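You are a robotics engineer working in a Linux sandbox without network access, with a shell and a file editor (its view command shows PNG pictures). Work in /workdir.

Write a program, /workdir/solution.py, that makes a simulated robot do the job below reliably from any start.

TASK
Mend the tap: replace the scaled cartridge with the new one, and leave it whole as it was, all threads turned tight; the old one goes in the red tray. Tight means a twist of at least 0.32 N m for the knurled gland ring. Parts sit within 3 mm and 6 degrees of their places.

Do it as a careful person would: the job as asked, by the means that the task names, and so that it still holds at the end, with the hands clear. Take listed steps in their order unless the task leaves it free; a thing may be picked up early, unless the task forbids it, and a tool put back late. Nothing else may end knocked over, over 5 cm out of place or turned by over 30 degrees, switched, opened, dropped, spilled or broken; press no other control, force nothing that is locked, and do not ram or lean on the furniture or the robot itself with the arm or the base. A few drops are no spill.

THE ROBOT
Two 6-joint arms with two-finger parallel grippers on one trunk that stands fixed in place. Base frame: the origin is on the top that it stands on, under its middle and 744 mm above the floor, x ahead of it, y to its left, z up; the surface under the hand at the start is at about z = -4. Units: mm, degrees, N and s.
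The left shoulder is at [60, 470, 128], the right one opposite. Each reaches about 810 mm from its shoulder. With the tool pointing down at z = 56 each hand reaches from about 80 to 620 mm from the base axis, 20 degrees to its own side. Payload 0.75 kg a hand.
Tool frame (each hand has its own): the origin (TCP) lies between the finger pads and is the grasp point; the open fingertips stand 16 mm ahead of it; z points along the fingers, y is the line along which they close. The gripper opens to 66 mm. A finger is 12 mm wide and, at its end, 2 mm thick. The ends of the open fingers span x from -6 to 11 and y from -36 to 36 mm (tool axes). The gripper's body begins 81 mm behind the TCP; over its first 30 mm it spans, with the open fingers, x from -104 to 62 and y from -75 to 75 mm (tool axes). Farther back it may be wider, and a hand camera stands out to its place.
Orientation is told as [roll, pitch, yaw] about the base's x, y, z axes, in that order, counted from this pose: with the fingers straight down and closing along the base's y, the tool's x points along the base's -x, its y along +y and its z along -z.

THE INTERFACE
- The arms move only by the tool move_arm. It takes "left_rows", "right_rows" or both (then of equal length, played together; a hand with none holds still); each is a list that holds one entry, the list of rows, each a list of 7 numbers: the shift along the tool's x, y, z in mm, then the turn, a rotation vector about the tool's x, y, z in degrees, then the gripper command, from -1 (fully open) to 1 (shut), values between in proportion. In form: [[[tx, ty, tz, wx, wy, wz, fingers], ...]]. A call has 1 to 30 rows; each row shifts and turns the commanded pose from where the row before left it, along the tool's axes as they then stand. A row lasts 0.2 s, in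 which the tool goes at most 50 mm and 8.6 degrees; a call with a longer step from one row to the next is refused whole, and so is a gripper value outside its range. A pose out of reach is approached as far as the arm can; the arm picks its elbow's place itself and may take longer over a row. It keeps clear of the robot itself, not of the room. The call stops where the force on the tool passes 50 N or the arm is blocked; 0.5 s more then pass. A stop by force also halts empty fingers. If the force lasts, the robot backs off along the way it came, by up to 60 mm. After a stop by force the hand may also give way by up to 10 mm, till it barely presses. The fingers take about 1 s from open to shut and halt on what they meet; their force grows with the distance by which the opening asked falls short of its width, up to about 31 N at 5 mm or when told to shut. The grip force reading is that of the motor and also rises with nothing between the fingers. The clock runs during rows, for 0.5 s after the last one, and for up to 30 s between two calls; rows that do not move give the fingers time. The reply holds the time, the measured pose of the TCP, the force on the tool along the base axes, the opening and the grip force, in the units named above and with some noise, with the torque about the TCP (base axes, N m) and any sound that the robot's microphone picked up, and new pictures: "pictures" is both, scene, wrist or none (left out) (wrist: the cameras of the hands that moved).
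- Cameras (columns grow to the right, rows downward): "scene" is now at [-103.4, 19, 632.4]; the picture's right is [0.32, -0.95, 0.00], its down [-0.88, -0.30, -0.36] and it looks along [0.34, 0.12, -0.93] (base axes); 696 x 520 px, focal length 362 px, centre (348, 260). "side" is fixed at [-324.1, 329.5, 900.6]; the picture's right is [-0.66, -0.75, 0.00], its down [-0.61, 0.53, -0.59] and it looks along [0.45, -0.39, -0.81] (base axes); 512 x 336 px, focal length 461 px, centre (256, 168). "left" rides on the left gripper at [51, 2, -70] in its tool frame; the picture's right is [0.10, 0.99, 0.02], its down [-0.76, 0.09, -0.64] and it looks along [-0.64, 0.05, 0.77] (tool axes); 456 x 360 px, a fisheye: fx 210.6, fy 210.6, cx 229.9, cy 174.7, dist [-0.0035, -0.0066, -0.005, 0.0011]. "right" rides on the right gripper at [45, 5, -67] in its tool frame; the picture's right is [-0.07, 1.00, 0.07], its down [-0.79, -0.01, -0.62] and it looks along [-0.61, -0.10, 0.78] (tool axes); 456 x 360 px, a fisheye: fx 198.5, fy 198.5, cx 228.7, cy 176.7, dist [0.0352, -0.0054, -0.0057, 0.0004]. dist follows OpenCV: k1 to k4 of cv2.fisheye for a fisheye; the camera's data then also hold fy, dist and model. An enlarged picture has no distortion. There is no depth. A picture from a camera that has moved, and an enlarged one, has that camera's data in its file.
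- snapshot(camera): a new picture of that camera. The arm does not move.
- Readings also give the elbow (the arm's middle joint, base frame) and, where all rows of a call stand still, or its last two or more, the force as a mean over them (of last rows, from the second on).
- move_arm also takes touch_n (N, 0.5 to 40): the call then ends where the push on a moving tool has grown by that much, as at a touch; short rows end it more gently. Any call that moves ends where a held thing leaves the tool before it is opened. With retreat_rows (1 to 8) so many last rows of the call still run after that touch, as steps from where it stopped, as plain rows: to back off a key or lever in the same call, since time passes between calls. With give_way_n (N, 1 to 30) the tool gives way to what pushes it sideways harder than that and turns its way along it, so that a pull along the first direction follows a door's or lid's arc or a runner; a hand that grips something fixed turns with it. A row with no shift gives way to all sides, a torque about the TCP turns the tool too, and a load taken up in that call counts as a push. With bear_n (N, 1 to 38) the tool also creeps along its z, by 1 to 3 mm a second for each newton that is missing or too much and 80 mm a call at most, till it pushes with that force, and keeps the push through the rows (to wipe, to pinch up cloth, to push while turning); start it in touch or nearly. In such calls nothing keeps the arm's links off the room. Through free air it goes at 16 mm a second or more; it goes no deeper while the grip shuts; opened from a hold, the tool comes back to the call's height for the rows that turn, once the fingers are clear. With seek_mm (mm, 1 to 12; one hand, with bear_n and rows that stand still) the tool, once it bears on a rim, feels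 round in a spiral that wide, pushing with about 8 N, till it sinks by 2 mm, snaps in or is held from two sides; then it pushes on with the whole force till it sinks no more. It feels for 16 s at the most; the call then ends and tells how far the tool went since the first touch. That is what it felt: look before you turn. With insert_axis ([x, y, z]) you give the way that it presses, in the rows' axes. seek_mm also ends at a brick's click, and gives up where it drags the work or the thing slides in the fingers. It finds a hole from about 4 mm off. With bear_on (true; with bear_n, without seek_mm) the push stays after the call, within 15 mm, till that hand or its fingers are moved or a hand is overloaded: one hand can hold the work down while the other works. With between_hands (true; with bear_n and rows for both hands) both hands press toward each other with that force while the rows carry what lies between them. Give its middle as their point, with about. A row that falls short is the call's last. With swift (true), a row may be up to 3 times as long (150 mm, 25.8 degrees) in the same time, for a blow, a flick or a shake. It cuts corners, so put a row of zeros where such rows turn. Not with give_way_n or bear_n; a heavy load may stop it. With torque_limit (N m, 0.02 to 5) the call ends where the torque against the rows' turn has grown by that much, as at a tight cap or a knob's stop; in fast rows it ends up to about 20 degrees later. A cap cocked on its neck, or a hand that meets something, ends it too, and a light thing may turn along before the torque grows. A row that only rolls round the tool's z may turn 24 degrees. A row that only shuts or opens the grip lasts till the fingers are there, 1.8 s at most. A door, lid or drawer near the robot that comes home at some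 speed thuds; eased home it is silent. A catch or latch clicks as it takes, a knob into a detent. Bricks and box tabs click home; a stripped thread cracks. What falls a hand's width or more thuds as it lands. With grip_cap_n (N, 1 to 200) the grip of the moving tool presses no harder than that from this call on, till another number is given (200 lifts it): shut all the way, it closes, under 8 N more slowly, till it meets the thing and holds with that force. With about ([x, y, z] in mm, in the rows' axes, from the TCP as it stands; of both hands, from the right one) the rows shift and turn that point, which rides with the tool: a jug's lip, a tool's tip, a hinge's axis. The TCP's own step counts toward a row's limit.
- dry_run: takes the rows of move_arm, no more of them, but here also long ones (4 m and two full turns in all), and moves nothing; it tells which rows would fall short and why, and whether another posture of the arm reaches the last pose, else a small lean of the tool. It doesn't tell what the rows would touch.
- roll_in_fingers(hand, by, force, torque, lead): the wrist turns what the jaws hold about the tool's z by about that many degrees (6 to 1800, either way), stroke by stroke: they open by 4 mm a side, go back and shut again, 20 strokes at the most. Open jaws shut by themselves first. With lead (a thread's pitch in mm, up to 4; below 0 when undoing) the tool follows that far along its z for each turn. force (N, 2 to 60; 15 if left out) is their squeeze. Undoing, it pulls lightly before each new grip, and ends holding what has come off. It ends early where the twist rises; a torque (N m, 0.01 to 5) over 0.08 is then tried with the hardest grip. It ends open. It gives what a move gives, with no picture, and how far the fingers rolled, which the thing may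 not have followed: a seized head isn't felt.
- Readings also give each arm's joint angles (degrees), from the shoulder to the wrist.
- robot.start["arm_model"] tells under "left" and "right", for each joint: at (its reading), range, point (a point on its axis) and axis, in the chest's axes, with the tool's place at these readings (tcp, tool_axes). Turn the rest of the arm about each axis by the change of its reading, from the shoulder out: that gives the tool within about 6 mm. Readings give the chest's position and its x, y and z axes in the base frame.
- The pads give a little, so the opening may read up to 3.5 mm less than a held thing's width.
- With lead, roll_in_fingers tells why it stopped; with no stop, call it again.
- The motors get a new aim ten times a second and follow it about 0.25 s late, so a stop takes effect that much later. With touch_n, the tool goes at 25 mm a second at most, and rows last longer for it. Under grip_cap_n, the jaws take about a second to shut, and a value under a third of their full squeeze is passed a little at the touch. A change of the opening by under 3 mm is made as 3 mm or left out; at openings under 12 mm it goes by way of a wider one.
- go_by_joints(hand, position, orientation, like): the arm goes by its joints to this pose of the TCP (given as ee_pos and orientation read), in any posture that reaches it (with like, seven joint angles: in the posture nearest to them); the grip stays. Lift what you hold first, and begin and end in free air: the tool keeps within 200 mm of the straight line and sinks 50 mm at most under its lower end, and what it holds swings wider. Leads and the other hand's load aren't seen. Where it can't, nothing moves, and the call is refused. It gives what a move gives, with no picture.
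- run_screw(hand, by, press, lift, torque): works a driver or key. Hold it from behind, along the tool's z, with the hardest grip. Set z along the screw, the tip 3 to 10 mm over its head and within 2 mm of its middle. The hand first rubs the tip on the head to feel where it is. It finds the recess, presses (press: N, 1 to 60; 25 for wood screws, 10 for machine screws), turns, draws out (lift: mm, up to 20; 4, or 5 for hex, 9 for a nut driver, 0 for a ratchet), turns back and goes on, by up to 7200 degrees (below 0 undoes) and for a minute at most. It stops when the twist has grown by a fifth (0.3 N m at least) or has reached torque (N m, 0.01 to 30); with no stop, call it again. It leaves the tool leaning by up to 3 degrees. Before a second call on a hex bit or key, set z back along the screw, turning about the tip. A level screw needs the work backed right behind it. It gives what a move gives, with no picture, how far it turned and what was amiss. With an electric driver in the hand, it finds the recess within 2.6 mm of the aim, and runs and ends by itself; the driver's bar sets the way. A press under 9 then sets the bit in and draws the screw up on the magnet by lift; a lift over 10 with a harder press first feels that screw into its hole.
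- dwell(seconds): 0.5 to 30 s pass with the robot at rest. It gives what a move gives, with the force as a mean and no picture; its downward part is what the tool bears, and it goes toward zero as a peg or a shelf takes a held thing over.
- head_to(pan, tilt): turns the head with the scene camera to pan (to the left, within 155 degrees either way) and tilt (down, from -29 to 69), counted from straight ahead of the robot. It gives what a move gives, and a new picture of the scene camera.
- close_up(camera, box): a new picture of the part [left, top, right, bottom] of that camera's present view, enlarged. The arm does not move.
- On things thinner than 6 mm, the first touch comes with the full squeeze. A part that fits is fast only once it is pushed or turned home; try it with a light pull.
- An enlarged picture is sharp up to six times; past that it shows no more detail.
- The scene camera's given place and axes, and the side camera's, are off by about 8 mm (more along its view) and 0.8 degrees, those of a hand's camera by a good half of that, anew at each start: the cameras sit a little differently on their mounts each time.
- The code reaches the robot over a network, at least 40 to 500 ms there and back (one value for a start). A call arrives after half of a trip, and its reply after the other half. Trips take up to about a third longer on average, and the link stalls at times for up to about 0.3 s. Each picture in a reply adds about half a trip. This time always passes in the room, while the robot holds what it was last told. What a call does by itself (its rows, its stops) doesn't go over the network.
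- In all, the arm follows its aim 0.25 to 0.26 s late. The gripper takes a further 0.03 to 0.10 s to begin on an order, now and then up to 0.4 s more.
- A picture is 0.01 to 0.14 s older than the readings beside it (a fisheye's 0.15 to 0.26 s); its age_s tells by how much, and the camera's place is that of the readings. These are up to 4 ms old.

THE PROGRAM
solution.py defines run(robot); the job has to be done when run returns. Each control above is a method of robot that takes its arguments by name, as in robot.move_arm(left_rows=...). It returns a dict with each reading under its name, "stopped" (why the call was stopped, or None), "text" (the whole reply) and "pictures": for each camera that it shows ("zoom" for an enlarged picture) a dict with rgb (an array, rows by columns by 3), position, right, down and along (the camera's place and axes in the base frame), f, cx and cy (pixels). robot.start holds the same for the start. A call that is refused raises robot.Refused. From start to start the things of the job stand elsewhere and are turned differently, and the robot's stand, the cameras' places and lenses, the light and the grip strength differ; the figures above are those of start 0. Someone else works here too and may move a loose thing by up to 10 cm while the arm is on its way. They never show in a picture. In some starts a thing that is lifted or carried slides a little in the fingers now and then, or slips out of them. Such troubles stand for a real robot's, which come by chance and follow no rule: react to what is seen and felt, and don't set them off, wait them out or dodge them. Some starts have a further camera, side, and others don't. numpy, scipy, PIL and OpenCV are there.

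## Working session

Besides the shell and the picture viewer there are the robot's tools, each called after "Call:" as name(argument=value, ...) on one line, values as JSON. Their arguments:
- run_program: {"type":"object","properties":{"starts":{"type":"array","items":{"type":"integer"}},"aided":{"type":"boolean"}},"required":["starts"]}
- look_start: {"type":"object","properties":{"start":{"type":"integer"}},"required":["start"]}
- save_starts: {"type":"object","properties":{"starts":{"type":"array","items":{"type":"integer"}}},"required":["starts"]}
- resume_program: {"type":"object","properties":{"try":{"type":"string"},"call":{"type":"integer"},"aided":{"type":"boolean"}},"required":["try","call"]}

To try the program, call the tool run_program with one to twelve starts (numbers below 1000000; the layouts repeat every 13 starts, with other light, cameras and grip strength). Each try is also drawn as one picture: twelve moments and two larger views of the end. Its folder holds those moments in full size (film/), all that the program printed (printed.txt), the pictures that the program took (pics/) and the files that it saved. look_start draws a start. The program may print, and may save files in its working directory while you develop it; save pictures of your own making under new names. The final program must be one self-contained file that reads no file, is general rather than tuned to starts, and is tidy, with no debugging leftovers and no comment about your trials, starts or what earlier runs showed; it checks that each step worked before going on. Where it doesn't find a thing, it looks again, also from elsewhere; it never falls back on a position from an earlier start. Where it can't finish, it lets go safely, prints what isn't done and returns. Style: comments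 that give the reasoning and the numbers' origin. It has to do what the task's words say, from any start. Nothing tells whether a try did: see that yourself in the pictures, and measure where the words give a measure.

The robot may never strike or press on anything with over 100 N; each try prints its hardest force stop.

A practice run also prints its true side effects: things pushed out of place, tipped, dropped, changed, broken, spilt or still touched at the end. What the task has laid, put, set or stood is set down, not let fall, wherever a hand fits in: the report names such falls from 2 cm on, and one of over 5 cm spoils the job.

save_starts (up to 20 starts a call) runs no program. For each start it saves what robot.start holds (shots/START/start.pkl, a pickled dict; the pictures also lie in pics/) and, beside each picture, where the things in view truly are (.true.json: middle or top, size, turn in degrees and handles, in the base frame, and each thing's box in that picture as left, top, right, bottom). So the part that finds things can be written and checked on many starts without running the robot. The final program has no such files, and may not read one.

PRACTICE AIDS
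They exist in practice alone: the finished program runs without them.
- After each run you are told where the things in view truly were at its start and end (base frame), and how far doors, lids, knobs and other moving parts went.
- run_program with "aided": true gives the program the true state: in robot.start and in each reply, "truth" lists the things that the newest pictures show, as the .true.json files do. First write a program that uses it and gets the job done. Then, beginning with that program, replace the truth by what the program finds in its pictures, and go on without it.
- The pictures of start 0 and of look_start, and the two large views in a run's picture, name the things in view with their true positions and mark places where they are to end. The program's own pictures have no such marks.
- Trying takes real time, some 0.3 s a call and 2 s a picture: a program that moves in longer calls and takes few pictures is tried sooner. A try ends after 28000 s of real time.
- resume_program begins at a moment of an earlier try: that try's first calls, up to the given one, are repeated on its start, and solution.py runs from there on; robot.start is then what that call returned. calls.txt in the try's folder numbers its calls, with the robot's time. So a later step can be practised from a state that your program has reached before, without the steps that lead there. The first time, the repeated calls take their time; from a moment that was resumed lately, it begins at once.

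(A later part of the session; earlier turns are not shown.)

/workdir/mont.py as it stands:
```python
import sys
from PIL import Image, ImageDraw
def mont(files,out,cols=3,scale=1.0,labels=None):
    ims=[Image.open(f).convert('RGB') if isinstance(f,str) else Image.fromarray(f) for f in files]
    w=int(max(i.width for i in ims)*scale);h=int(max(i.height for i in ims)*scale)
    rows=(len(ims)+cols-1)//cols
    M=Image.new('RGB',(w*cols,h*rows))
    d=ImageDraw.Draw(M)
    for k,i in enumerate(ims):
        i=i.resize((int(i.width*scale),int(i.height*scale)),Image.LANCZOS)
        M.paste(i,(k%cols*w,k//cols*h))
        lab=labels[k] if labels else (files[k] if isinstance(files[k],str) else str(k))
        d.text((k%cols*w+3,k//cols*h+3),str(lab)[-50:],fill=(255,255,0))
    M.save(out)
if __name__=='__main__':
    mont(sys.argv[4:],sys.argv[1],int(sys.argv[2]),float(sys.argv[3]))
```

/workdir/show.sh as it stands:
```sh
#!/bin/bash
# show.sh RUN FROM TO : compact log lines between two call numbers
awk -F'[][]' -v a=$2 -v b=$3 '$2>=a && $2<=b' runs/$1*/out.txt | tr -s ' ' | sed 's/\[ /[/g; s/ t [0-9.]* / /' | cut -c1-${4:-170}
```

```bash
cd /workdir && cat src/35_parts.py src/40_arm.py
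```

```text
# ---------------------------------------------------------------- the loose parts

TOPPLED = 82.0  # the tilt of a cartridge that lies on its foot and its flange


class Part:
    """A turned part. Its frame has the origin under its middle and z along its axis.

    `profile` gives radius and height from foot to top, `marks` the clear
    circles on its upper side, `seat` the height of its foot in the tap, and
    `hold` the radius and height at which the fingertips take it as it stands:
    as far down as they can get, since it may slide a centimetre in them.
    """

    def __init__(self, name, colour, scale, profile, marks, seat, hold):
        self.name, self.colour, self.seat = name, colour, seat * scale
        self.profile, self.marks = np.array(profile) * scale, np.array(marks) * scale
        self.radius, self.height = self.profile.max(0)
        # Lying, it is taken at its top, which is clear of whatever it has rolled against.
        self.holds = np.array(hold) * scale, self.profile[-1] - [0, PAD + 2]
        # Its frame when it lies over the origin with its top toward -x.
        self.toppled = pose(UP * self.radius, turn(UP * 180) @ turn([0, TOPPLED, 0])) @ pose(-UP * self.height / 2)
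        self.frame = None  # where it was last seen or left

    @property
    def lies(self):
        return self.frame is not None and bool(self.frame[2, 2] < 0.5)

    @property
    def attitude(self):
        return self.toppled if self.lies else np.eye(4)

    @property
    def width(self):
        return 2 * self.holds[self.lies][0]

    @property
    def hold(self):
        return self.holds[self.lies][1]

    @property
    def pivot(self):
        """Where the pads bear on it; it can tilt about that."""
        return pose(UP * (self.hold + PAD))

    def tilted(self, frame, angle):
        return frame @ self.pivot @ pose(axes=turn([0, angle, 0])) @ inverse(self.pivot)

    def rests_at(self, place):
        """Its frames when at rest there: it stands, or, if it is tall, may have toppled any way."""
        yaws = range(0, 360, 15) if self.height > 2 * self.radius else ()
        return [pose(place)] + [pose(place, turn(UP * yaw)) @ self.toppled for yaw in yaws]

    def patches(self, picture):
        """The mask of what could be this part. Chrome has no colour, but the ring's hole is dark."""
        mask = picture.coloured(self.colour) if self.colour else picture.value < 0.5
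        if self.colour not in (BLUE, BRASS):
            mask &= ndimage.maximum_filter(picture.saturation, 5) < 0.4
        return ndimage.binary_closing(mask, iterations=2).astype(np.uint8)

    def is_twin(self, picture, mask):
        """Whether the mask covers the other cartridge: 0.6 or more of the new one shows brass, 0.1 of the old."""
        brass = picture.coloured(BRASS)[mask].sum() > 0.3 * mask.sum()
        return self.colour == (VERDIGRIS if brass else BRASS)

    def solids(self):
        return [np.vstack([circle(*rim, np.arange(0, 360, 6)) for rim in rims])
                for rims in zip(self.profile, self.profile[1:])]

    def edges(self, picture, frame, hidden):
        """Its outline and its marks, but for what the mask `hidden` covers."""
        eye = frame[:3, 3]

        def rim(radius, height):
            angles = np.arange(0, 360, 75 / radius)  # a point every 1.3 mm
            return circle(radius, height, angles), circle(np.sign(eye[2] - height), 0, angles + 90)

        edges = [rim(*size) for size in self.profile]
        for (radius, low), (upper, high) in zip(self.profile, self.profile[1:]):
            if radius == upper < length(eye[:2]) and high - low > 5:
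                side = np.degrees(np.arccos(radius / length(eye[:2])))
                left, right = circle(radius, 0, bearing(eye) + np.array([-side, side]))
                edges += [line_points(right + UP * low, right + UP * high, 10),
                          line_points(left + UP * high, left + UP * low, 10)]
        solids = self.solids()

        def outside(edge, mask, gap):
            pixels, normals = edge_normals(picture, *edge, frame)
            free = sample(mask, pixels + gap * normals) == 0
            return edge[0][free], edge[1][free]

        edges = [outside(joined(edges), picture.covered(solids, frame), 1.5)]
        for radius, height in self.marks:
            if unit(eye - UP * height)[2] > 0.5:
                above = [solid for solid in solids if solid[:, 2].mean() > height + 2]
                edges.append(outside(rim(radius, height), picture.covered(above, frame), 0))
        if unit(eye)[2] < 0.7:  # only a cartridge is seen from the side; its washer's seam then shows
            near = bearing(eye) + np.arange(-60, 61, 4)
            edges.append((circle(*self.profile[2], near), circle(1, 0, near + 90)))
        return outside(joined(edges), hidden, 0)


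def parts_at(scale):
    """The knob, the ring and the old and the new cartridge, as measured in close-ups."""
    cartridge = dict(profile=[(10.8, 0), (10.8, 4), (11.9, 4), (11.9, 28.7), (15.2, 28.7), (15.2, 31.9),
                              (9.5, 31.9), (9.5, 46.7), (3.6, 46.7), (3.6, 62.1)],
                     marks=[(3.6, 62.1), (9.5, 46.7)], seat=68.1, hold=(9.4, 33.2))
    return (Part("the knob", BLUE, scale,
                 profile=[(19.7, 0), (19.7, 15), (20, 15), (20, 19.7), (16.1, 23.8), (8.4, 24.3)],
                 marks=[(8.5, 23.8)], seat=116.5, hold=(19.5, 2)),
            Part("the gland ring", None, scale, profile=[(22.8, 0), (22.8, 14.2), (21.3, 16)],
                 marks=[(10.2, 16), (22.8, 14.2)], seat=89, hold=(23, 0.5)),
            Part("the old cartridge", VERDIGRIS, scale, **cartridge),
            Part("the new cartridge", BRASS, scale, **cartridge))


def finger_solids(width):
    """Both fingers in the tool's frame, out to where they leave the camera's view."""
    back, _, inner = FINGER_EDGES
    left = np.array([back[1], inner[0], 4 * back[0] - 3 * back[1], 4 * inner[1] - 3 * inner[0],
                     (4 * back[0] - 3 * back[1]) * [1, 0, 1]]) + [0, width / 2, 0]
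    return [left, left * [1, -1, 1]]


# ---------------------------------------------------------------- an arm

JOINTS = [0, 1, 3, 4, 5, 6]  # the third of the seven readings is no joint
OPENING, UPPER_ARM = 66.0, 300.0
HARDEST = 45.0  # N as read; the robot stops itself at 50
STIFFNESS = np.array([0.75, 4.6, 4.0, 0.18, 0.65, 0.18])  # N m per degree that a motor trails


class Arm:
    """Moves one hand to true poses.

    The true joint angles are the motors' plus `offsets`, which the survey
    finds. Friction lets each motor trail its command by up to a degree; these
    lags are learnt for both directions and added to the commands.
    """

    def __init__(self, robot, side):
        self.robot, self.side = robot, side
        model, chest = robot.start["arm_model"][side], np.array(robot.start["chest position"])
        # The left arm's readings are mirrored; counted this way, both arms are alike.
        self.signs = np.array([-1, 1, 1, -1, 1, -1]) if side == "left" else np.ones(6)
        self.at = np.array(model["at"])[JOINTS] * self.signs
        self.ranges = np.array(model["range"])[JOINTS]
        self.points = np.array(model["point"])[JOINTS] + chest
        self.axes = unit(np.array(model["axis"])[JOINTS]) * self.signs[:, None]
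        self.tool_at = pose(model["tcp"] + chest,
                            Rotation.from_matrix(np.array(model["tool_axes"]).T).as_matrix())
        self.shoulder = self.points[1]
        self.offsets = np.zeros(6)
        self.sag = np.array([0, -0.9, 0, 0, -0.2, 0])
        self.friction = np.array([0.1, 0.85, 0.4, 0.14, 0.25, 0.25])
        self.grip, self.last_sound = -1.0, ""
        self.note(robot.start)
        self.command = self.read
        self.lens = robot.start["pictures"][side]
        self.told_mount = inverse(self.read) @ told_frame(self.lens)
        self.mount = self.told_mount

    def chain(self, angles):
        """The tool's pose at these joint angles, and its change per degree of each."""
        frame, points, axes = np.eye(4), [], []
        for point, axis, angle in zip(self.points, self.axes, angles - self.at):
            points.append(carry(frame, point))
            axes.append(frame[:3, :3] @ axis)
            spin = turn(axis * angle)
            frame = frame @ pose(point - spin @ point, spin)
        tool = frame @ self.tool_at
        return tool, np.hstack([np.radians(np.cross(axes, tool[:3, 3] - points)), axes]).T

    def solve(self, goal, angles):
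        """Joint angles near `angles` that give the pose, or None."""
        for _ in range(40):
            tool, rates = self.chain(angles)
            miss = np.r_[goal[:3, 3] - tool[:3, 3], turn_vector(goal @ inverse(tool))]
            if abs(miss).max() < 1e-3:
                return angles
            step = np.linalg.lstsq(rates, miss, rcond=1e-4)[0]
            angles = angles + step * min(1, 25 / abs(step).max())
        return None

    def motors_for(self, goal, near):
        angles = self.solve(goal, near + self.offsets)
        if angles is None:
            raise Trouble(f"the {self.side} hand cannot reach {goal[:3, 3].round()}")
        return angles - self.offsets

    @property
    def tool(self):
        return self.chain(self.motors + self.offsets)[0]

    def note(self, reply):
        def reading(name):
            return np.array(reply[f"{self.side}_{name}"], float)

        axes = Rotation.from_euler("xyz", reading("orientation"), degrees=True).as_matrix()
        self.read = pose(reading("ee_pos"), axes @ FINGERS_DOWN)
        told = reading("joint angles")[JOINTS] * self.signs
        solved = self.solve(self.read, told)  # the pose is read more finely than the angles
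        self.motors = told if solved is None else solved
        self.force, self.torque = reading("force"), reading("ft_torque")
        self.width, self.squeeze = float(reading("gripper_width")), float(reading("grasp_force"))
        self.stopped, self.text = reply["stopped"], reply["text"]
        self.last_sound = "".join(line for line in self.text.splitlines() if "heard" in line) or self.last_sound

    def rows(self, commands):
        steps = [inverse(last) @ command for last, command in zip([self.command, *commands], commands)]
        return {f"{self.side}_rows": [[[*s[:3, 3].tolist(), *turn_vector(s).tolist(), self.grip] for s in steps]]}

    def send(self, commands, **options):
        """Runs through commanded poses, one to a row, till a call is stopped."""
        for first in range(0, len(commands), 30):
            batch = commands[first:first + 30]
            self.note(self.robot.move_arm(**self.rows(batch), **options))
            self.command = batch[-1]
            if self.stopped:
                self.command = self.read
                if "torque_limit" in options and "torque" in self.stopped:
                    return
                raise (Overload if "passed its limit" in self.stopped else Trouble)(self.stopped)
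            if "out of reach" in self.text:
                self.by_joints(self.read, self.motors)
                raise Trouble(f"the {self.side} arm fell short")

    def drive(self, postures, load=None, **options):
        """Runs through motor angles, one posture to a row, leading each joint by its lag.

        `load` is the upward force in N that the tool is to exert; it is given,
        be it 0, whenever the tool touches something.
        """
        extra = self.chain(postures[-1])[1][2] * np.degrees(1e-3) * (load or 0) / STIFFNESS
        ways, commands = np.zeros(6), []
        for last, posture in zip([self.motors, *postures], postures):
            ways = np.clip(ways + (posture - last) / 0.2, -1, 1)
            commands.append(self.chain(posture + self.sag + ways * self.friction + extra)[0])
        # Under a heavy load the last command lies more than one row away.
        self.send(steps_to(self.command, commands[0], 45, 8)[:-1] + commands + commands[-1:], **options)
        if load is None and not self.stopped:
            short = np.clip(postures[-1] - self.motors, -1, 1)
            self.sag = self.sag + 0.25 * short
            self.friction = np.maximum(self.friction + 0.12 * short * ways, 0)

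    def line(self, goal, step=25.0, **options):
        """Goes straight to a true pose, `step` mm to a row at the most."""
        postures = [self.motors]
        for tool in steps_to(self.tool, goal, step, 6):
            postures.append(self.motors_for(tool, postures[-1]))
        self.drive(postures[1:], **options)

    def posture_for(self, goal):
        """Motor angles for a true pose, with the elbow up and clear of the joints' ends; or None."""
        heading = bearing(carry(goal, [0, 0, -200]) - self.shoulder)  # of the wrist
        roll = wrapped(heading + 90 - bearing(goal[:3, 1]))
        angles = self.solve(goal, np.array([heading, 10, 100, 0, 70, roll]))
        if angles is None:
            return None
        motors = wrapped(angles - self.offsets)
        inside = (motors > self.ranges[:, 0] + 5).all() and (motors < self.ranges[:, 1] - 5).all()
        # A straight elbow or wrist cannot be steered, and the room may end just beyond the left arm's stand.
        outboard = UPPER_ARM * np.sin(np.radians(motors[:2])).prod() * (self.side == "left")
        return motors if inside and motors[2] > 32 and motors[4] > 15 and outboard < 125 else None

    def swing(self, posture):
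        """Goes to a posture by turning all joints evenly, in rows of up to 30 mm and 7 degrees."""
        postures = [self.motors]
        for end in self.route(posture):
            start = postures[-1]
            tools = [self.chain(angles)[0] for angles in np.linspace(start, end, 9)]
            steps = [inverse(first) @ last for first, last in zip(tools, tools[1:])]
            count = int(8 * max(max(length(s[:3, 3]) / 30, length(turn_vector(s)) / 7) for s in steps)) + 1
            shares = np.r_[0.3, np.arange(1, count), count - 0.3, count] / count  # eased at both ends
            postures += [start + share * (end - start) for share in shares]
        self.drive(postures[1:])

    def can_run(self, postures):
        """Asks the robot whether it would keep clear of itself on the way through these postures."""
        tools = [self.chain(angles)[0] for last, posture in zip([self.motors, *postures], postures)
                 for angles in np.linspace(last, posture, int(abs(posture - last).max() / 40) + 2)[1:]]
        return "fall short" not in self.robot.dry_run(**self.rows(tools))["text"]

    def route(self, posture):
        """The postures on the way to another. The arm turns where it is drawn in, short of the leaflet."""
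        inner, outer = sorted([self.motors, posture],
                              key=lambda angles: length(self.chain(angles)[0][:2, 3] - self.shoulder[:2]))
        return [np.r_[outer[0], inner[1:]], posture] if abs(outer[0] - inner[0]) > 30 else [posture]

    def settle(self, goal, within):
        """Corrects the tool's place till it is `within` so many mm along its axes.

        Each move scatters by about 0.8 mm, so the bounds widen from try to try.
        """
        for ease in np.linspace(1, 2.5, 12):
            if length(carry(inverse(goal), self.tool[:3, 3]) / within) < ease:
                return
            if self.force[2] > 22:  # friction alone reads up to 15 N
                raise Trouble(f"the {self.side} hand has landed on something")
            self.line(goal, 3.0)

    def come_down(self, goal, within):
        """Goes down to a pose. The first aim is high, since a long move may end 6 mm too low."""
        self.line(raised(goal, 6), 8)
        self.settle(goal, within)

    def rock(self, shift):
        """Rocks the tool to and fro, which lets a tight fit creep under a steady push or pull."""
        self.send([pose(shift * way) @ self.command for way in [1, 1, -1, -1] * 2 + [0]])

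    def roll_to(self, angle, pace, **options):
        """Turns the wrist alone, `pace` degrees to a row at the most."""
        way = angle - self.motors[5]
        rolls = np.linspace(0, way, int(abs(way) / pace) + 2)[1:]
        self.send([self.command @ pose(axes=turn(UP * roll)) for roll in rolls], **options)

    def push(self, goal, most, step=1.5):
        """Works the tool up or down to a pose with up to `most` N, or till a snap; gives the way left."""
        way = np.sign(goal[2, 3] - self.tool[2, 3])
        force = 0.0
        with contextlib.suppress(Overload):
            for _ in range(80):
                before = self.tool[2, 3]
                left = (goal[2, 3] - before) * way
                if left < 0.4 or force > most or length(self.force) > HARDEST or "snap" in self.text:
                    break
                self.line(raised(goal, -way * max(left - step, 0)), 2.0, load=way * force)
                gained = (self.tool[2, 3] - before) * way
                force = max(0.0, force + min(3.0, 3.0 * (0.7 * step - gained)))
        return (goal[2, 3] - self.tool[2, 3]) * way

    def by_joints(self, goal, posture):
        """Goes to a pose as the motors read it; afterwards the commanded pose is known."""
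        angles = Rotation.from_matrix(goal[:3, :3] @ FINGERS_DOWN).as_euler("xyz", degrees=True)
        self.note(self.robot.go_by_joints(hand=self.side, position=goal[:3, 3].tolist(),
                                          orientation=angles.tolist(), like=np.insert(posture * self.signs, 2, 0).tolist()))
        self.command = self.read if self.stopped else goal

    def fingers(self, opening, **options):
        self.grip = float(np.clip(1 - 2 * opening / OPENING, -1, 1))
        self.send([self.command] * 2, **options)
```

```bash
cd /workdir && ./show.sh 048_start155 95 160 200
```

```text
[95] r [132.2 -121.8 113.9] [-0.2 0.4 -131. ] F [1.6 7.1 8.2] Tz -0.03 w 45.9 33.1
[96] r [132.1 -121.7 114. ] [-0.2 0.4 -130.9] F [-1.9 -7.2 -16.4] Tz 0.07 w 45.9 33.1
[97] r [132.1 -121.7 114. ] [-0.1 0.2 -130.9] F [-2.5 -7. -19.2] Tz 0.13 w 45.9 32.5
[98] r [132.1 -121.7 114. ] [-0.1 0.2 -131. ] F [-1.9 -3.7 -19.6] Tz 0.04 w 45.9 33.0
[99] r [132.2 -121.7 113.9] [-0.1 0.3 -131. ] F [2.3 10.5 6.8] Tz -0.03 w 45.9 32.5
[100] SEE held ring share 0.72 moved [-0.24 0.15 0.28] [0. -0.] centre [132. -122.1 104.8] tilt 0.3 ([128.0, -122.0, 104.0], 0)
[101] r [132.2 -121.7 114. ] [-0.2 0.3 -131. ] F [-2.1 -5.8 -1.8] Tz -0.02 w 45.9 32.6
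[102] r [132.1 -121.7 114. ] [-0.2 0.3 -131. ] F [-1. -1.3 -1. ] Tz -0.02 w 60.8 0.0
[103] r [132. -121.7 114. ] [0.2 0.3 -70.2] F [-1.4 -5.2 -2.5] Tz 0.06 w 60.8 0.1
[104] r [131.3 -121.9 113.9] [0.1 0.2 -70.9] F [-1.4 -5.6 -0.5] Tz -0.05 w 46.4 32.2
[105] r [131.1 -122. 113.9] [0.1 0.2 -51.6] F [-2.4 -6.5 0.4] Tz -0.13 w 46.4 32.6
[106] r [132.1 -122.2 114.8] [0. 0.3 -130.8] F [-1.1 -5.2 -0.1] Tz -0.03 w 46.4 32.7
[107] r [132.3 -122.1 115.7] [0.1 0.2 -130.9] F [-0.9 0.3 -5.7] Tz -0.02 w 46.4 33.4
[108] r [131.9 -122.4 116.4] [0.1 0.1 -131. ] F [0. -1.1 -8.2] Tz 0.02 w 46.4 32.8
[109] r [132.3 -121.3 118.4] [0.1 0.1 -131. ] F [0.1 -0.8 -9. ] Tz 0.03 w 46.4 32.7
[110] r [132.3 -121.3 118.4] [0.1 0.1 -131. ] F [3.2 13.1 -3. ] Tz -0.03 w 46.4 32.4
[111] r [132.4 -121.6 119.5] [0. 0.3 -131. ] F [0.9 13.1 -2.6] Tz -0.05 w 46.4 33.2
[112] r [132.2 -121.4 120.3] [0.1 0.1 -131. ] F [0.4 0.3 -9.1] Tz -0.02 w 46.4 32.6
[113] r [132.2 -121.4 120.3] [0.1 0.1 -131. ] F [1.4 8.7 -4.6] Tz -0.03 w 46.4 32.8
[114] r [131.4 -122.6 120.6] [0.4 -0.1 -131. ] F [3.4 3.1 -6.6] Tz 0.03 w 46.4 33.1
[115] r [131.6 -122.4 120.8] [0.4 -0.1 -131. ] F [0.3 0.6 -9. ] Tz -0.01 w 46.4 33.4
[116] r [131.8 -121.6 124.1] [0.3 0.2 -131. ] F [2.1 7. -4.8] Tz 0.06 w 46.4 33.3
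[117] r [131.3 -122.9 123.7] [0.3 -0.3 -130.9] F [-0.3 1.3 -8.7] Tz 0.04 w 46.4 33.0
[118] r [131.4 -122.4 124.8] [0.2 -0.2 -131.3] F [2. 4.1 -6.6] Tz 0.09 w 46.4 32.9
[119] r [132.1 -121.5 130.8] [0.2 0.5 -131.1] F [-0.3 -2.2 0.1] Tz 0.01 w 18.4 33.0 stopped in row 3 (right hand): the held thing left the tool; the commanded pose is now the measured one
[119] TROUBLE stopped in row 3 (right hand): the held thing left the tool; the commanded pose is now the measured one ['undo_ring', 'take_off', 'unscrew', 'lift_off']
[119] TRUTH scaled:[128, -122, 102] y-93 t0 blue:[62, -247, 12] y-50 t0 knurled:[128, -122, 105] y118 t0 new:[127, -345, 32] y-115 t0
[120] r [132.1 -121.5 130.8] [0.2 0.5 -131.1] F [2.1 4.4 -0.4] Tz 0.0 w 18.4 32.3
[121] r [131.9 -121.5 130.8] [0.1 0.5 -131.2] F [-0.5 -2.1 -0.4] Tz 0.01 w 60.8 0.0
[122] r [131.7 -122.2 189.1] [-0.1 0.9 -131.1] F [-1.3 2.6 -7.7] Tz -0.03 w 60.8 0.0
[122] ===== undo_ring
[123] r [218. -306.3 335.1] [0.6 -1.3 45.9] F [3.2 3.9 2. ] Tz -0.06 w 60.8 0.0
[124] r [274.9 -393.9 335.3] [1. -1.4 19.7] F [8.3 4.8 8.5] Tz -0.08 w 60.8 0.0
[127] SEE loose ring share 0.08 moved [17.21 -10.38 0.14] [-0.01 0. ] centre [-71.9 79.2 9.7] tilt 0.0 ([128.0, -122.0, 105.0], 0)
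[128] SEE loose ring share 0.07 moved [14.41 17.36 0.17] [-0.13 0.03] centre [-102.9 -334.5 9.7] tilt 0.1 ([128.0, -122.0, 105.0], 0)
[129] SEE loose ring share 0.06 moved [-15.2 12.39 0.02] [-0.02 -0.15] centre [-65.4 190.6 9.6] tilt 0.1 ([128.0, -122.0, 105.0], 0)
[130] r [108.7 -181.8 262.5] [-0.1 9.3 79.7] F [-0.8 -11.5 -5.7] Tz 0.02 w 60.8 0.0
[132] SEE loose ring share 0.08 moved [-15.51 7.59 -0.02] [-0.02 -0.08] centre [176.9 -138.3 9.5] tilt 0.1 ([128.0, -122.0, 105.0], 0)
[133] SEE loose ring share 0.1 moved [-17.67 -3.8 0.35] [-0.04 -0.04] centre [144.8 -369.4 9.9] tilt 0.1 ([128.0, -122.0, 105.0], 0)
[134] SEE loose ring share 0.09 moved [2.69 6.27 0.38] [-0.01 0.17] centre [94.6 -365.5 10. ] tilt 0.2 ([128.0, -122.0, 105.0], 0)
[135] SEE loose ring share 0.1 moved [14.96 -7.12 -0.3 ] [0.07 0.15] centre [264.1 -385.8 9.3] tilt 0.2 ([128.0, -122.0, 105.0], 0)
[136] r [274.1 -393.4 329.2] [0.7 0.2 20.3] F [8.3 5.5 9. ] Tz -0.06 w 60.8 0.2
[137] l [111.4 178. 257.4] [-0.5 10.1 -80.1] F [-2.6 10.9 -6.3] Tz 0.01 w 66.1 0.1
[139] SEE loose ring share 0.16 moved [2.66 11.16 0.11] [-0.05 0.04] centre [193.1 217.3 9.7] tilt 0.1 ([128.0, -122.0, 105.0], 0)
[140] l [276.2 389.6 327.4] [0.2 0.9 -20. ] F [7. -3.9 4.2] Tz -0.02 w 66.1 0.0
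[141] r [273.9 -393.3 328.9] [0.8 0.2 20.4] F [-0.5 1.8 0.6] Tz -0.05 w 65.9 0.1
[143] r [125.9 -140.7 218.2] [0.2 0.1 -43.6] F [-1.3 0.3 5.1] Tz 0.04 w 65.9 0.0
[144] r [129.9 -122.5 188.1] [0.4 0.2 -71.6] F [-0.4 -1.3 3.1] Tz 0.06 w 65.9 0.1
[145] fit sight_tap share 1.0 moved [-0.19 -0.26 0.51] [0.2 -0.04 0.06]
[146] SEE in_tap ring share 0.81 moved [-0.03 0.39 5.82] [-0.07 -0.06] centre [130.9 -122.1 106.2] tilt 0.1 ([128.0, -122.0, 105.0], 0)
[147] r [130.4 -122. 122.6] [0.4 0.1 -71.6] F [0.8 0.8 6.6] Tz -0.01 w 65.9 0.1
[148] r [130.2 -122.8 116.2] [0.4 0.2 -71.6] F [0.4 0.7 5.3] Tz -0.02 w 65.9 0.0
[149] r [131.5 -122.8 114.7] [0.5 -0. -71.3] F [0.7 -1.5 3.1] Tz 0.01 w 45.7 32.8
[150] r [128.3 -118.7 114.8] [0.3 1.1 -54.1] F [-2. -0.9 -0.4] Tz -0.84 w 45.5 31.7
[151] r [100.1 -124.2 115.6] [2.8 2.1 58.9] F [-0.4 -1. -1.8] Tz -0.02 w 0.0 25.0 stopped in row 6 (right hand): the held thing left the tool; the commanded pose is now the measured one
[151] TROUBLE stopped in row 6 (right hand): the held thing left the tool; the commanded pose is now the measured one ['undo_ring', 'take_off', 'unscrew', 'roll_to']
[151] TRUTH scaled:[128, -122, 102] y-93 t0 blue:[62, -247, 12] y-50 t0 knurled:[128, -122, 104] y55 t0 new:[127, -345, 32] y-115 t0
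[152] r [100. -125. 115.5] [2.7 2.3 58.9] F [-1.3 -7.7 -3.6] Tz 0.04 w 0.0 24.8
[153] r [81.5 -124.8 118.5] [4.4 3.5 58.8] F [-14.2 -3.4 8.3] Tz -0.56 w 59.8 0.0
[154] r [82. -123.9 183.2] [3.9 3.7 58.2] F [1.4 1.7 -8.2] Tz 0.0 w 61.0 0.0
[154] ===== undo_ring
[155] r [274.8 -392.3 333.1] [0.7 -0.6 19.9] F [7.3 3.3 5.2] Tz -0.04 w 61.0 0.1
[158] SEE loose ring share 0.08 moved [17.02 6.23 0.1 ] [-0.01 0.02] centre [-72.7 96. 9.3] tilt 0.0 ([128.0, -122.0, 104.0], 0)
[159] SEE loose ring share 0.1 moved [17.19 16.54 0.07] [-0.12 -0.2 ] centre [-93.8 -335.2 9.3] tilt 0.2 ([128.0, -122.0, 104.0], 0)
[160] SEE loose ring share 0.07 moved [-15.57 12.39 0.02] [-0.02 -0.17] centre [-65.5 192.4 9.3] tilt 0.2 ([128.0, -122.0, 104.0], 0)
```

```bash
cd /workdir && ./show.sh 048_start155 60 95 200; ./show.sh 048_start155 172 200 200
```

```text
[60] r [65.2 -247.1 19.4] [-0.1 0. 118.5] F [-0.4 2.2 5.7] Tz -0.01 w 39.2 32.9
[61] r [65.2 -247. 18.3] [0. 0.2 118.4] F [-0.5 -12.1 11.4] Tz -0.09 w 39.2 33.3
[62] r [65.1 -246.1 18.4] [-0.1 -0.1 118.5] F [-0.6 -3.8 16.9] Tz 0.07 w 39.2 32.8
[63] r [65.1 -246.1 18.4] [-0.1 -0.1 118.5] F [0. -2.4 15.4] Tz 0.03 w 39.2 32.6
[64] r [65. -246. 18.4] [-0.1 -0.1 118.5] F [-1.1 -0.8 -1.3] Tz 0.03 w 39.2 32.8
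[65] r [65. -246. 18.4] [-0.1 -0.1 118.5] F [0.2 -0.3 -3.5] Tz -0.04 w 54.4 0.0
[66] r [64. -246.7 187.9] [-0.2 -0.3 118.5] F [0.8 3.4 -8.6] Tz 0.03 w 54.4 0.1
[66] TRUTH blue:[62, -247, 12] y-50 t0 knurled:[128, -122, 100] y-2 t0 new:[127, -345, 32] y-115 t0
[66] ===== undo_ring
[67] r [276.5 -390.7 328.5] [0. -0. 19.7] F [-7.2 -4.4 -9.8] Tz 0.07 w 54.4 0.1
[69] r [276.5 -390.7 328.5] [-0.1 -0. 19.8] F [-0.3 -1.1 -2.5] Tz 0.07 w 66.1 0.1
[71] r [126.7 -138.2 215.1] [-0.2 -0.3 -44.2] F [0.5 0.7 6. ] Tz 0.01 w 66.1 0.1
[72] r [129.9 -121.5 184. ] [-0.1 -0.2 -71. ] F [0.9 2.5 5.8] Tz 0.05 w 66.1 0.1
[73] fit sight_tap share 1.0 moved [0.1 -0.21 0.47] [0.22 -0.1 -0.07]
[74] SEE in_tap ring share 0.77 moved [0.01 0.31 1.04] [-0.05 -0.03] centre [131. -122.2 101.8] tilt 0.1 ([128.0, -122.0, 100.0], 0)
[75] r [130.6 -122. 116.8] [-0.1 -0.2 -71.5] F [-1. 1.5 5.4] Tz 0.03 w 66.1 0.1
[76] r [131.1 -121.3 111. ] [0.2 0.2 -71.5] F [-0.2 0.9 5.9] Tz -0.02 w 66.1 0.1
[77] r [130.8 -123. 111.1] [-0.1 -0.2 -71.5] F [-1.7 -3.3 -1.8] Tz 0.0 w 66.1 0.0
[78] r [131.9 -123.1 110.9] [-0.1 -0.2 -71.7] F [-0.1 4.9 4.3] Tz 0.02 w 46.4 33.1
[79] r [132. -123. 111.] [-0.1 -0.1 -51.2] F [1.8 4.9 3.6] Tz -0.1 w 46.4 33.2
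[80] r [131.2 -123.1 111.7] [0. -0.1 -131.5] F [0.6 3.2 5.7] Tz -0.09 w 46.4 33.2
[81] SEE held ring share 0.75 moved [0.06 0.03 -0.58] [0. -0.] centre [131.7 -122.5 102. ] tilt 0.1 ([128.0, -122.0, 101.0], 0)
[82] r [131.2 -123.1 111.7] [-0.1 -0.1 -131.1] F [-1.6 -5.5 -1.5] Tz 0.07 w 46.4 32.9
[83] r [131.1 -123. 111.7] [-0.1 -0.1 -131.1] F [-0.5 -1.4 -0.7] Tz 0.02 w 61.4 0.0
[84] r [131.4 -122.6 111.7] [-0. -0. -70.8] F [0.1 2.2 0.6] Tz -0.01 w 61.4 0.0
[85] r [131.5 -122.6 111.8] [-0.1 0.1 -71.3] F [-2.2 -1. 0.8] Tz 0.04 w 45.7 33.2
[86] r [131.5 -122.6 111.8] [-0. 0.1 -51.6] F [-1.7 -3.6 0.7] Tz -0.05 w 45.7 32.5
[87] r [131.6 -122.6 112.9] [0. -0.1 -131.6] F [-1.7 -5. 3.6] Tz -0.08 w 45.7 32.6
[88] SEE held ring share 0.76 moved [-0.07 -0.02 0.23] [0. -0.] centre [131.7 -122.4 103.3] tilt 0.1 ([128.0, -122.0, 102.0], 0)
[89] r [131.6 -122.6 112.9] [0. -0.1 -131.3] F [-2.1 -6. -1.3] Tz 0.17 w 45.7 32.4
[90] r [131.5 -122.6 112.9] [0. -0.1 -131.3] F [-0.2 -0.5 -1.1] Tz 0.0 w 60.7 0.0
[91] r [131.5 -122.1 113.5] [-0.1 -0. -70.4] F [-0.7 1.1 0.9] Tz -0.03 w 60.7 0.0
[92] r [132.3 -121.8 112.9] [0.1 0.1 -71.7] F [2.8 7.4 4. ] Tz 0.03 w 60.7 0.0
[93] r [131.1 -121.8 112.7] [-0. 0.2 -71.8] F [2.7 6.5 6.5] Tz 0.0 w 46.1 32.7
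[94] r [130.8 -122. 112.8] [-0. 0.2 -51.7] F [1.5 5.4 7.6] Tz -0.2 w 46.1 33.1
[95] r [132.2 -121.8 113.9] [-0.2 0.4 -131. ] F [1.6 7.1 8.2] Tz -0.03 w 45.9 33.1
[172] r [274.1 -393. 329.1] [0.4 0.3 20. ] F [-1. -2.3 -3.2] Tz 0.04 w 66.1 0.1
[174] r [125.5 -138.7 216.1] [0. -0.2 -43.9] F [0.4 0.2 5.2] Tz 0.0 w 66.1 0.1
[175] r [129.4 -121.2 186.7] [0.3 -0.1 -71.2] F [0.3 0.3 5.9] Tz 0.02 w 66.1 0.1
[176] fit sight_tap share 1.0 moved [-0.08 -0.13 0.34] [0.25 0.04 -0.03]
[177] SEE in_tap ring share 0.79 moved [0.01 0.13 5.79] [-0.12 -0.05] centre [130.8 -122.4 106. ] tilt 0.1 ([128.0, -122.0, 104.0], 0)
[178] r [129.5 -121.4 121.4] [0.3 0. -71.4] F [0.3 0.7 5.6] Tz 0.02 w 66.1 0.1
[179] r [129.6 -121.5 115.8] [0.1 -0.2 -71.7] F [0.1 1.6 6.9] Tz 0.01 w 66.1 0.1
[180] r [130. -122. 113.5] [0.1 -0.1 -71.6] F [1.5 10.7 2.2] Tz 0.0 w 66.1 0.1
[181] r [129.8 -123.7 113.5] [-0.2 -0.5 -71.6] F [1.2 3. -4.4] Tz -0.04 w 66.1 0.0
[182] r [130. -122.7 113.6] [-0.1 -0.3 -71.5] F [-1. -0.6 -4.7] Tz -0.04 w 66.1 0.1
[183] r [131.1 -121.6 113.5] [0.2 0. -71.5] F [-0.1 3.1 -0.4] Tz 0.01 w 45.7 32.7
[184] r [131. -121.8 113.6] [0.2 -0.1 -51.3] F [1.3 3.7 0.5] Tz -0.06 w 45.7 33.2
[185] r [132. -122.3 114.3] [0.2 0.1 -131. ] F [2. 1.9 -0.5] Tz -0.08 w 45.7 33.3
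[186] r [132.1 -121.7 115.5] [0.2 0.2 -131. ] F [-1.2 -3.9 -3.6] Tz 0.04 w 45.7 33.2
[187] r [132.3 -122. 116.6] [0.3 -0. -131.1] F [-0.8 -2.7 -8.6] Tz -0.04 w 45.7 33.1
[188] r [132.2 -122.4 116.7] [0.4 -0.1 -131. ] F [0.9 0.3 -8.4] Tz 0.01 w 45.7 32.6
[189] r [132. -122. 117.5] [0.3 -0. -131.1] F [0.7 5.1 -5.8] Tz -0.04 w 45.7 32.5
[190] r [131.9 -121.5 119.2] [0.2 0.1 -131.1] F [0.5 1.9 -9.4] Tz 0.0 w 45.7 32.6
[191] r [132. -121.2 119.9] [0.2 0.2 -131.1] F [1.3 4.8 -6.9] Tz -0.02 w 45.7 32.4
[192] r [131.2 -121.1 119.7] [0.2 0.2 -131.2] F [4.8 13.2 -3.4] Tz 0.0 w 45.7 32.7
[193] r [131.1 -122.6 119.7] [0.4 -0.1 -131.1] F [1.6 4.8 -8.4] Tz 0.01 w 45.7 33.0
[194] r [131.5 -121.9 121.7] [0.3 0.2 -131.1] F [0.8 0.6 -10.4] Tz 0.03 w 45.7 32.3
[195] r [131.2 -122.1 123.8] [0.3 0.2 -131.1] F [0.6 1.1 -9.8] Tz 0.0 w 45.7 32.7
[196] r [131.6 -121.3 126.4] [0.3 0.2 -131.1] F [0.6 2.1 -9. ] Tz -0.02 w 45.7 32.7
[197] r [130.8 -121.5 126.7] [0.3 0.1 -131.1] F [3.1 9.6 -5.7] Tz 0.02 w 45.7 33.1
[198] r [130.7 -122.1 127.5] [0.3 0.1 -131.1] F [0.3 3.4 -7.8] Tz -0.02 w 45.7 32.2
[199] r [131. -120.6 132.5] [0.1 0.5 -131.1] F [0.9 6.4 -5.1] Tz 0.02 w 45.7 32.8
[200] r [131.1 -122.8 132.5] [0.5 -0. -131.1] F [1.7 -0.4 -7.5] Tz 0.0 w 45.7 32.8
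```

```bash
cd /workdir && rm -f tmp/a.png; cat p2.py | head -30; ls runs/048_start155*/ | head; python3 p2.py 3 0.8 048_155:70-147
```

```text
import sys,pickle,cv2,glob
from mont import mont
ims=[];lab=[];cache={}
for a in sys.argv[3:]:
    run,idx=a.split(':')
    d=sorted(glob.glob('runs/'+run.replace('_','_start')))[0]
    L=cache.setdefault(d,None) or pickle.load(open(d+'/log.pkl','rb')); cache[d]=L
    for q in idx.split(','):
      for i in range(int(q.split('-')[0]),int(q.split('-')[-1])+1):
        if i<len(L):
            for c,p in L[i]['r']['pictures'].items():
                im=p['rgb'].copy()
                D=L[i].get('draw',[])
                for px,sh in sorted(D,key=lambda d:d[1])[-1:] if len(D)>2 else D:
                    for x,y in px:
                        if abs(x)+abs(y)<5000: cv2.circle(im,(int(x*8),int(y*8)),8,(0,255,0) if sh>.6 else (255,0,0),-1,cv2.LINE_AA,3)
                if im.shape[1]==696: im=cv2.resize(im,(480,360),interpolation=cv2.INTER_AREA)
                ims.append(im);lab.append(f"{run.split('_')[1]}:{i} {L[i]['k'].get('camera',c)}")
mont(ims,'tmp/a.png',int(sys.argv[1]),float(sys.argv[2]),lab)
calls.txt
film
film.png
log.pkl
out.txt
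pics
printed.txt
solution.py
```

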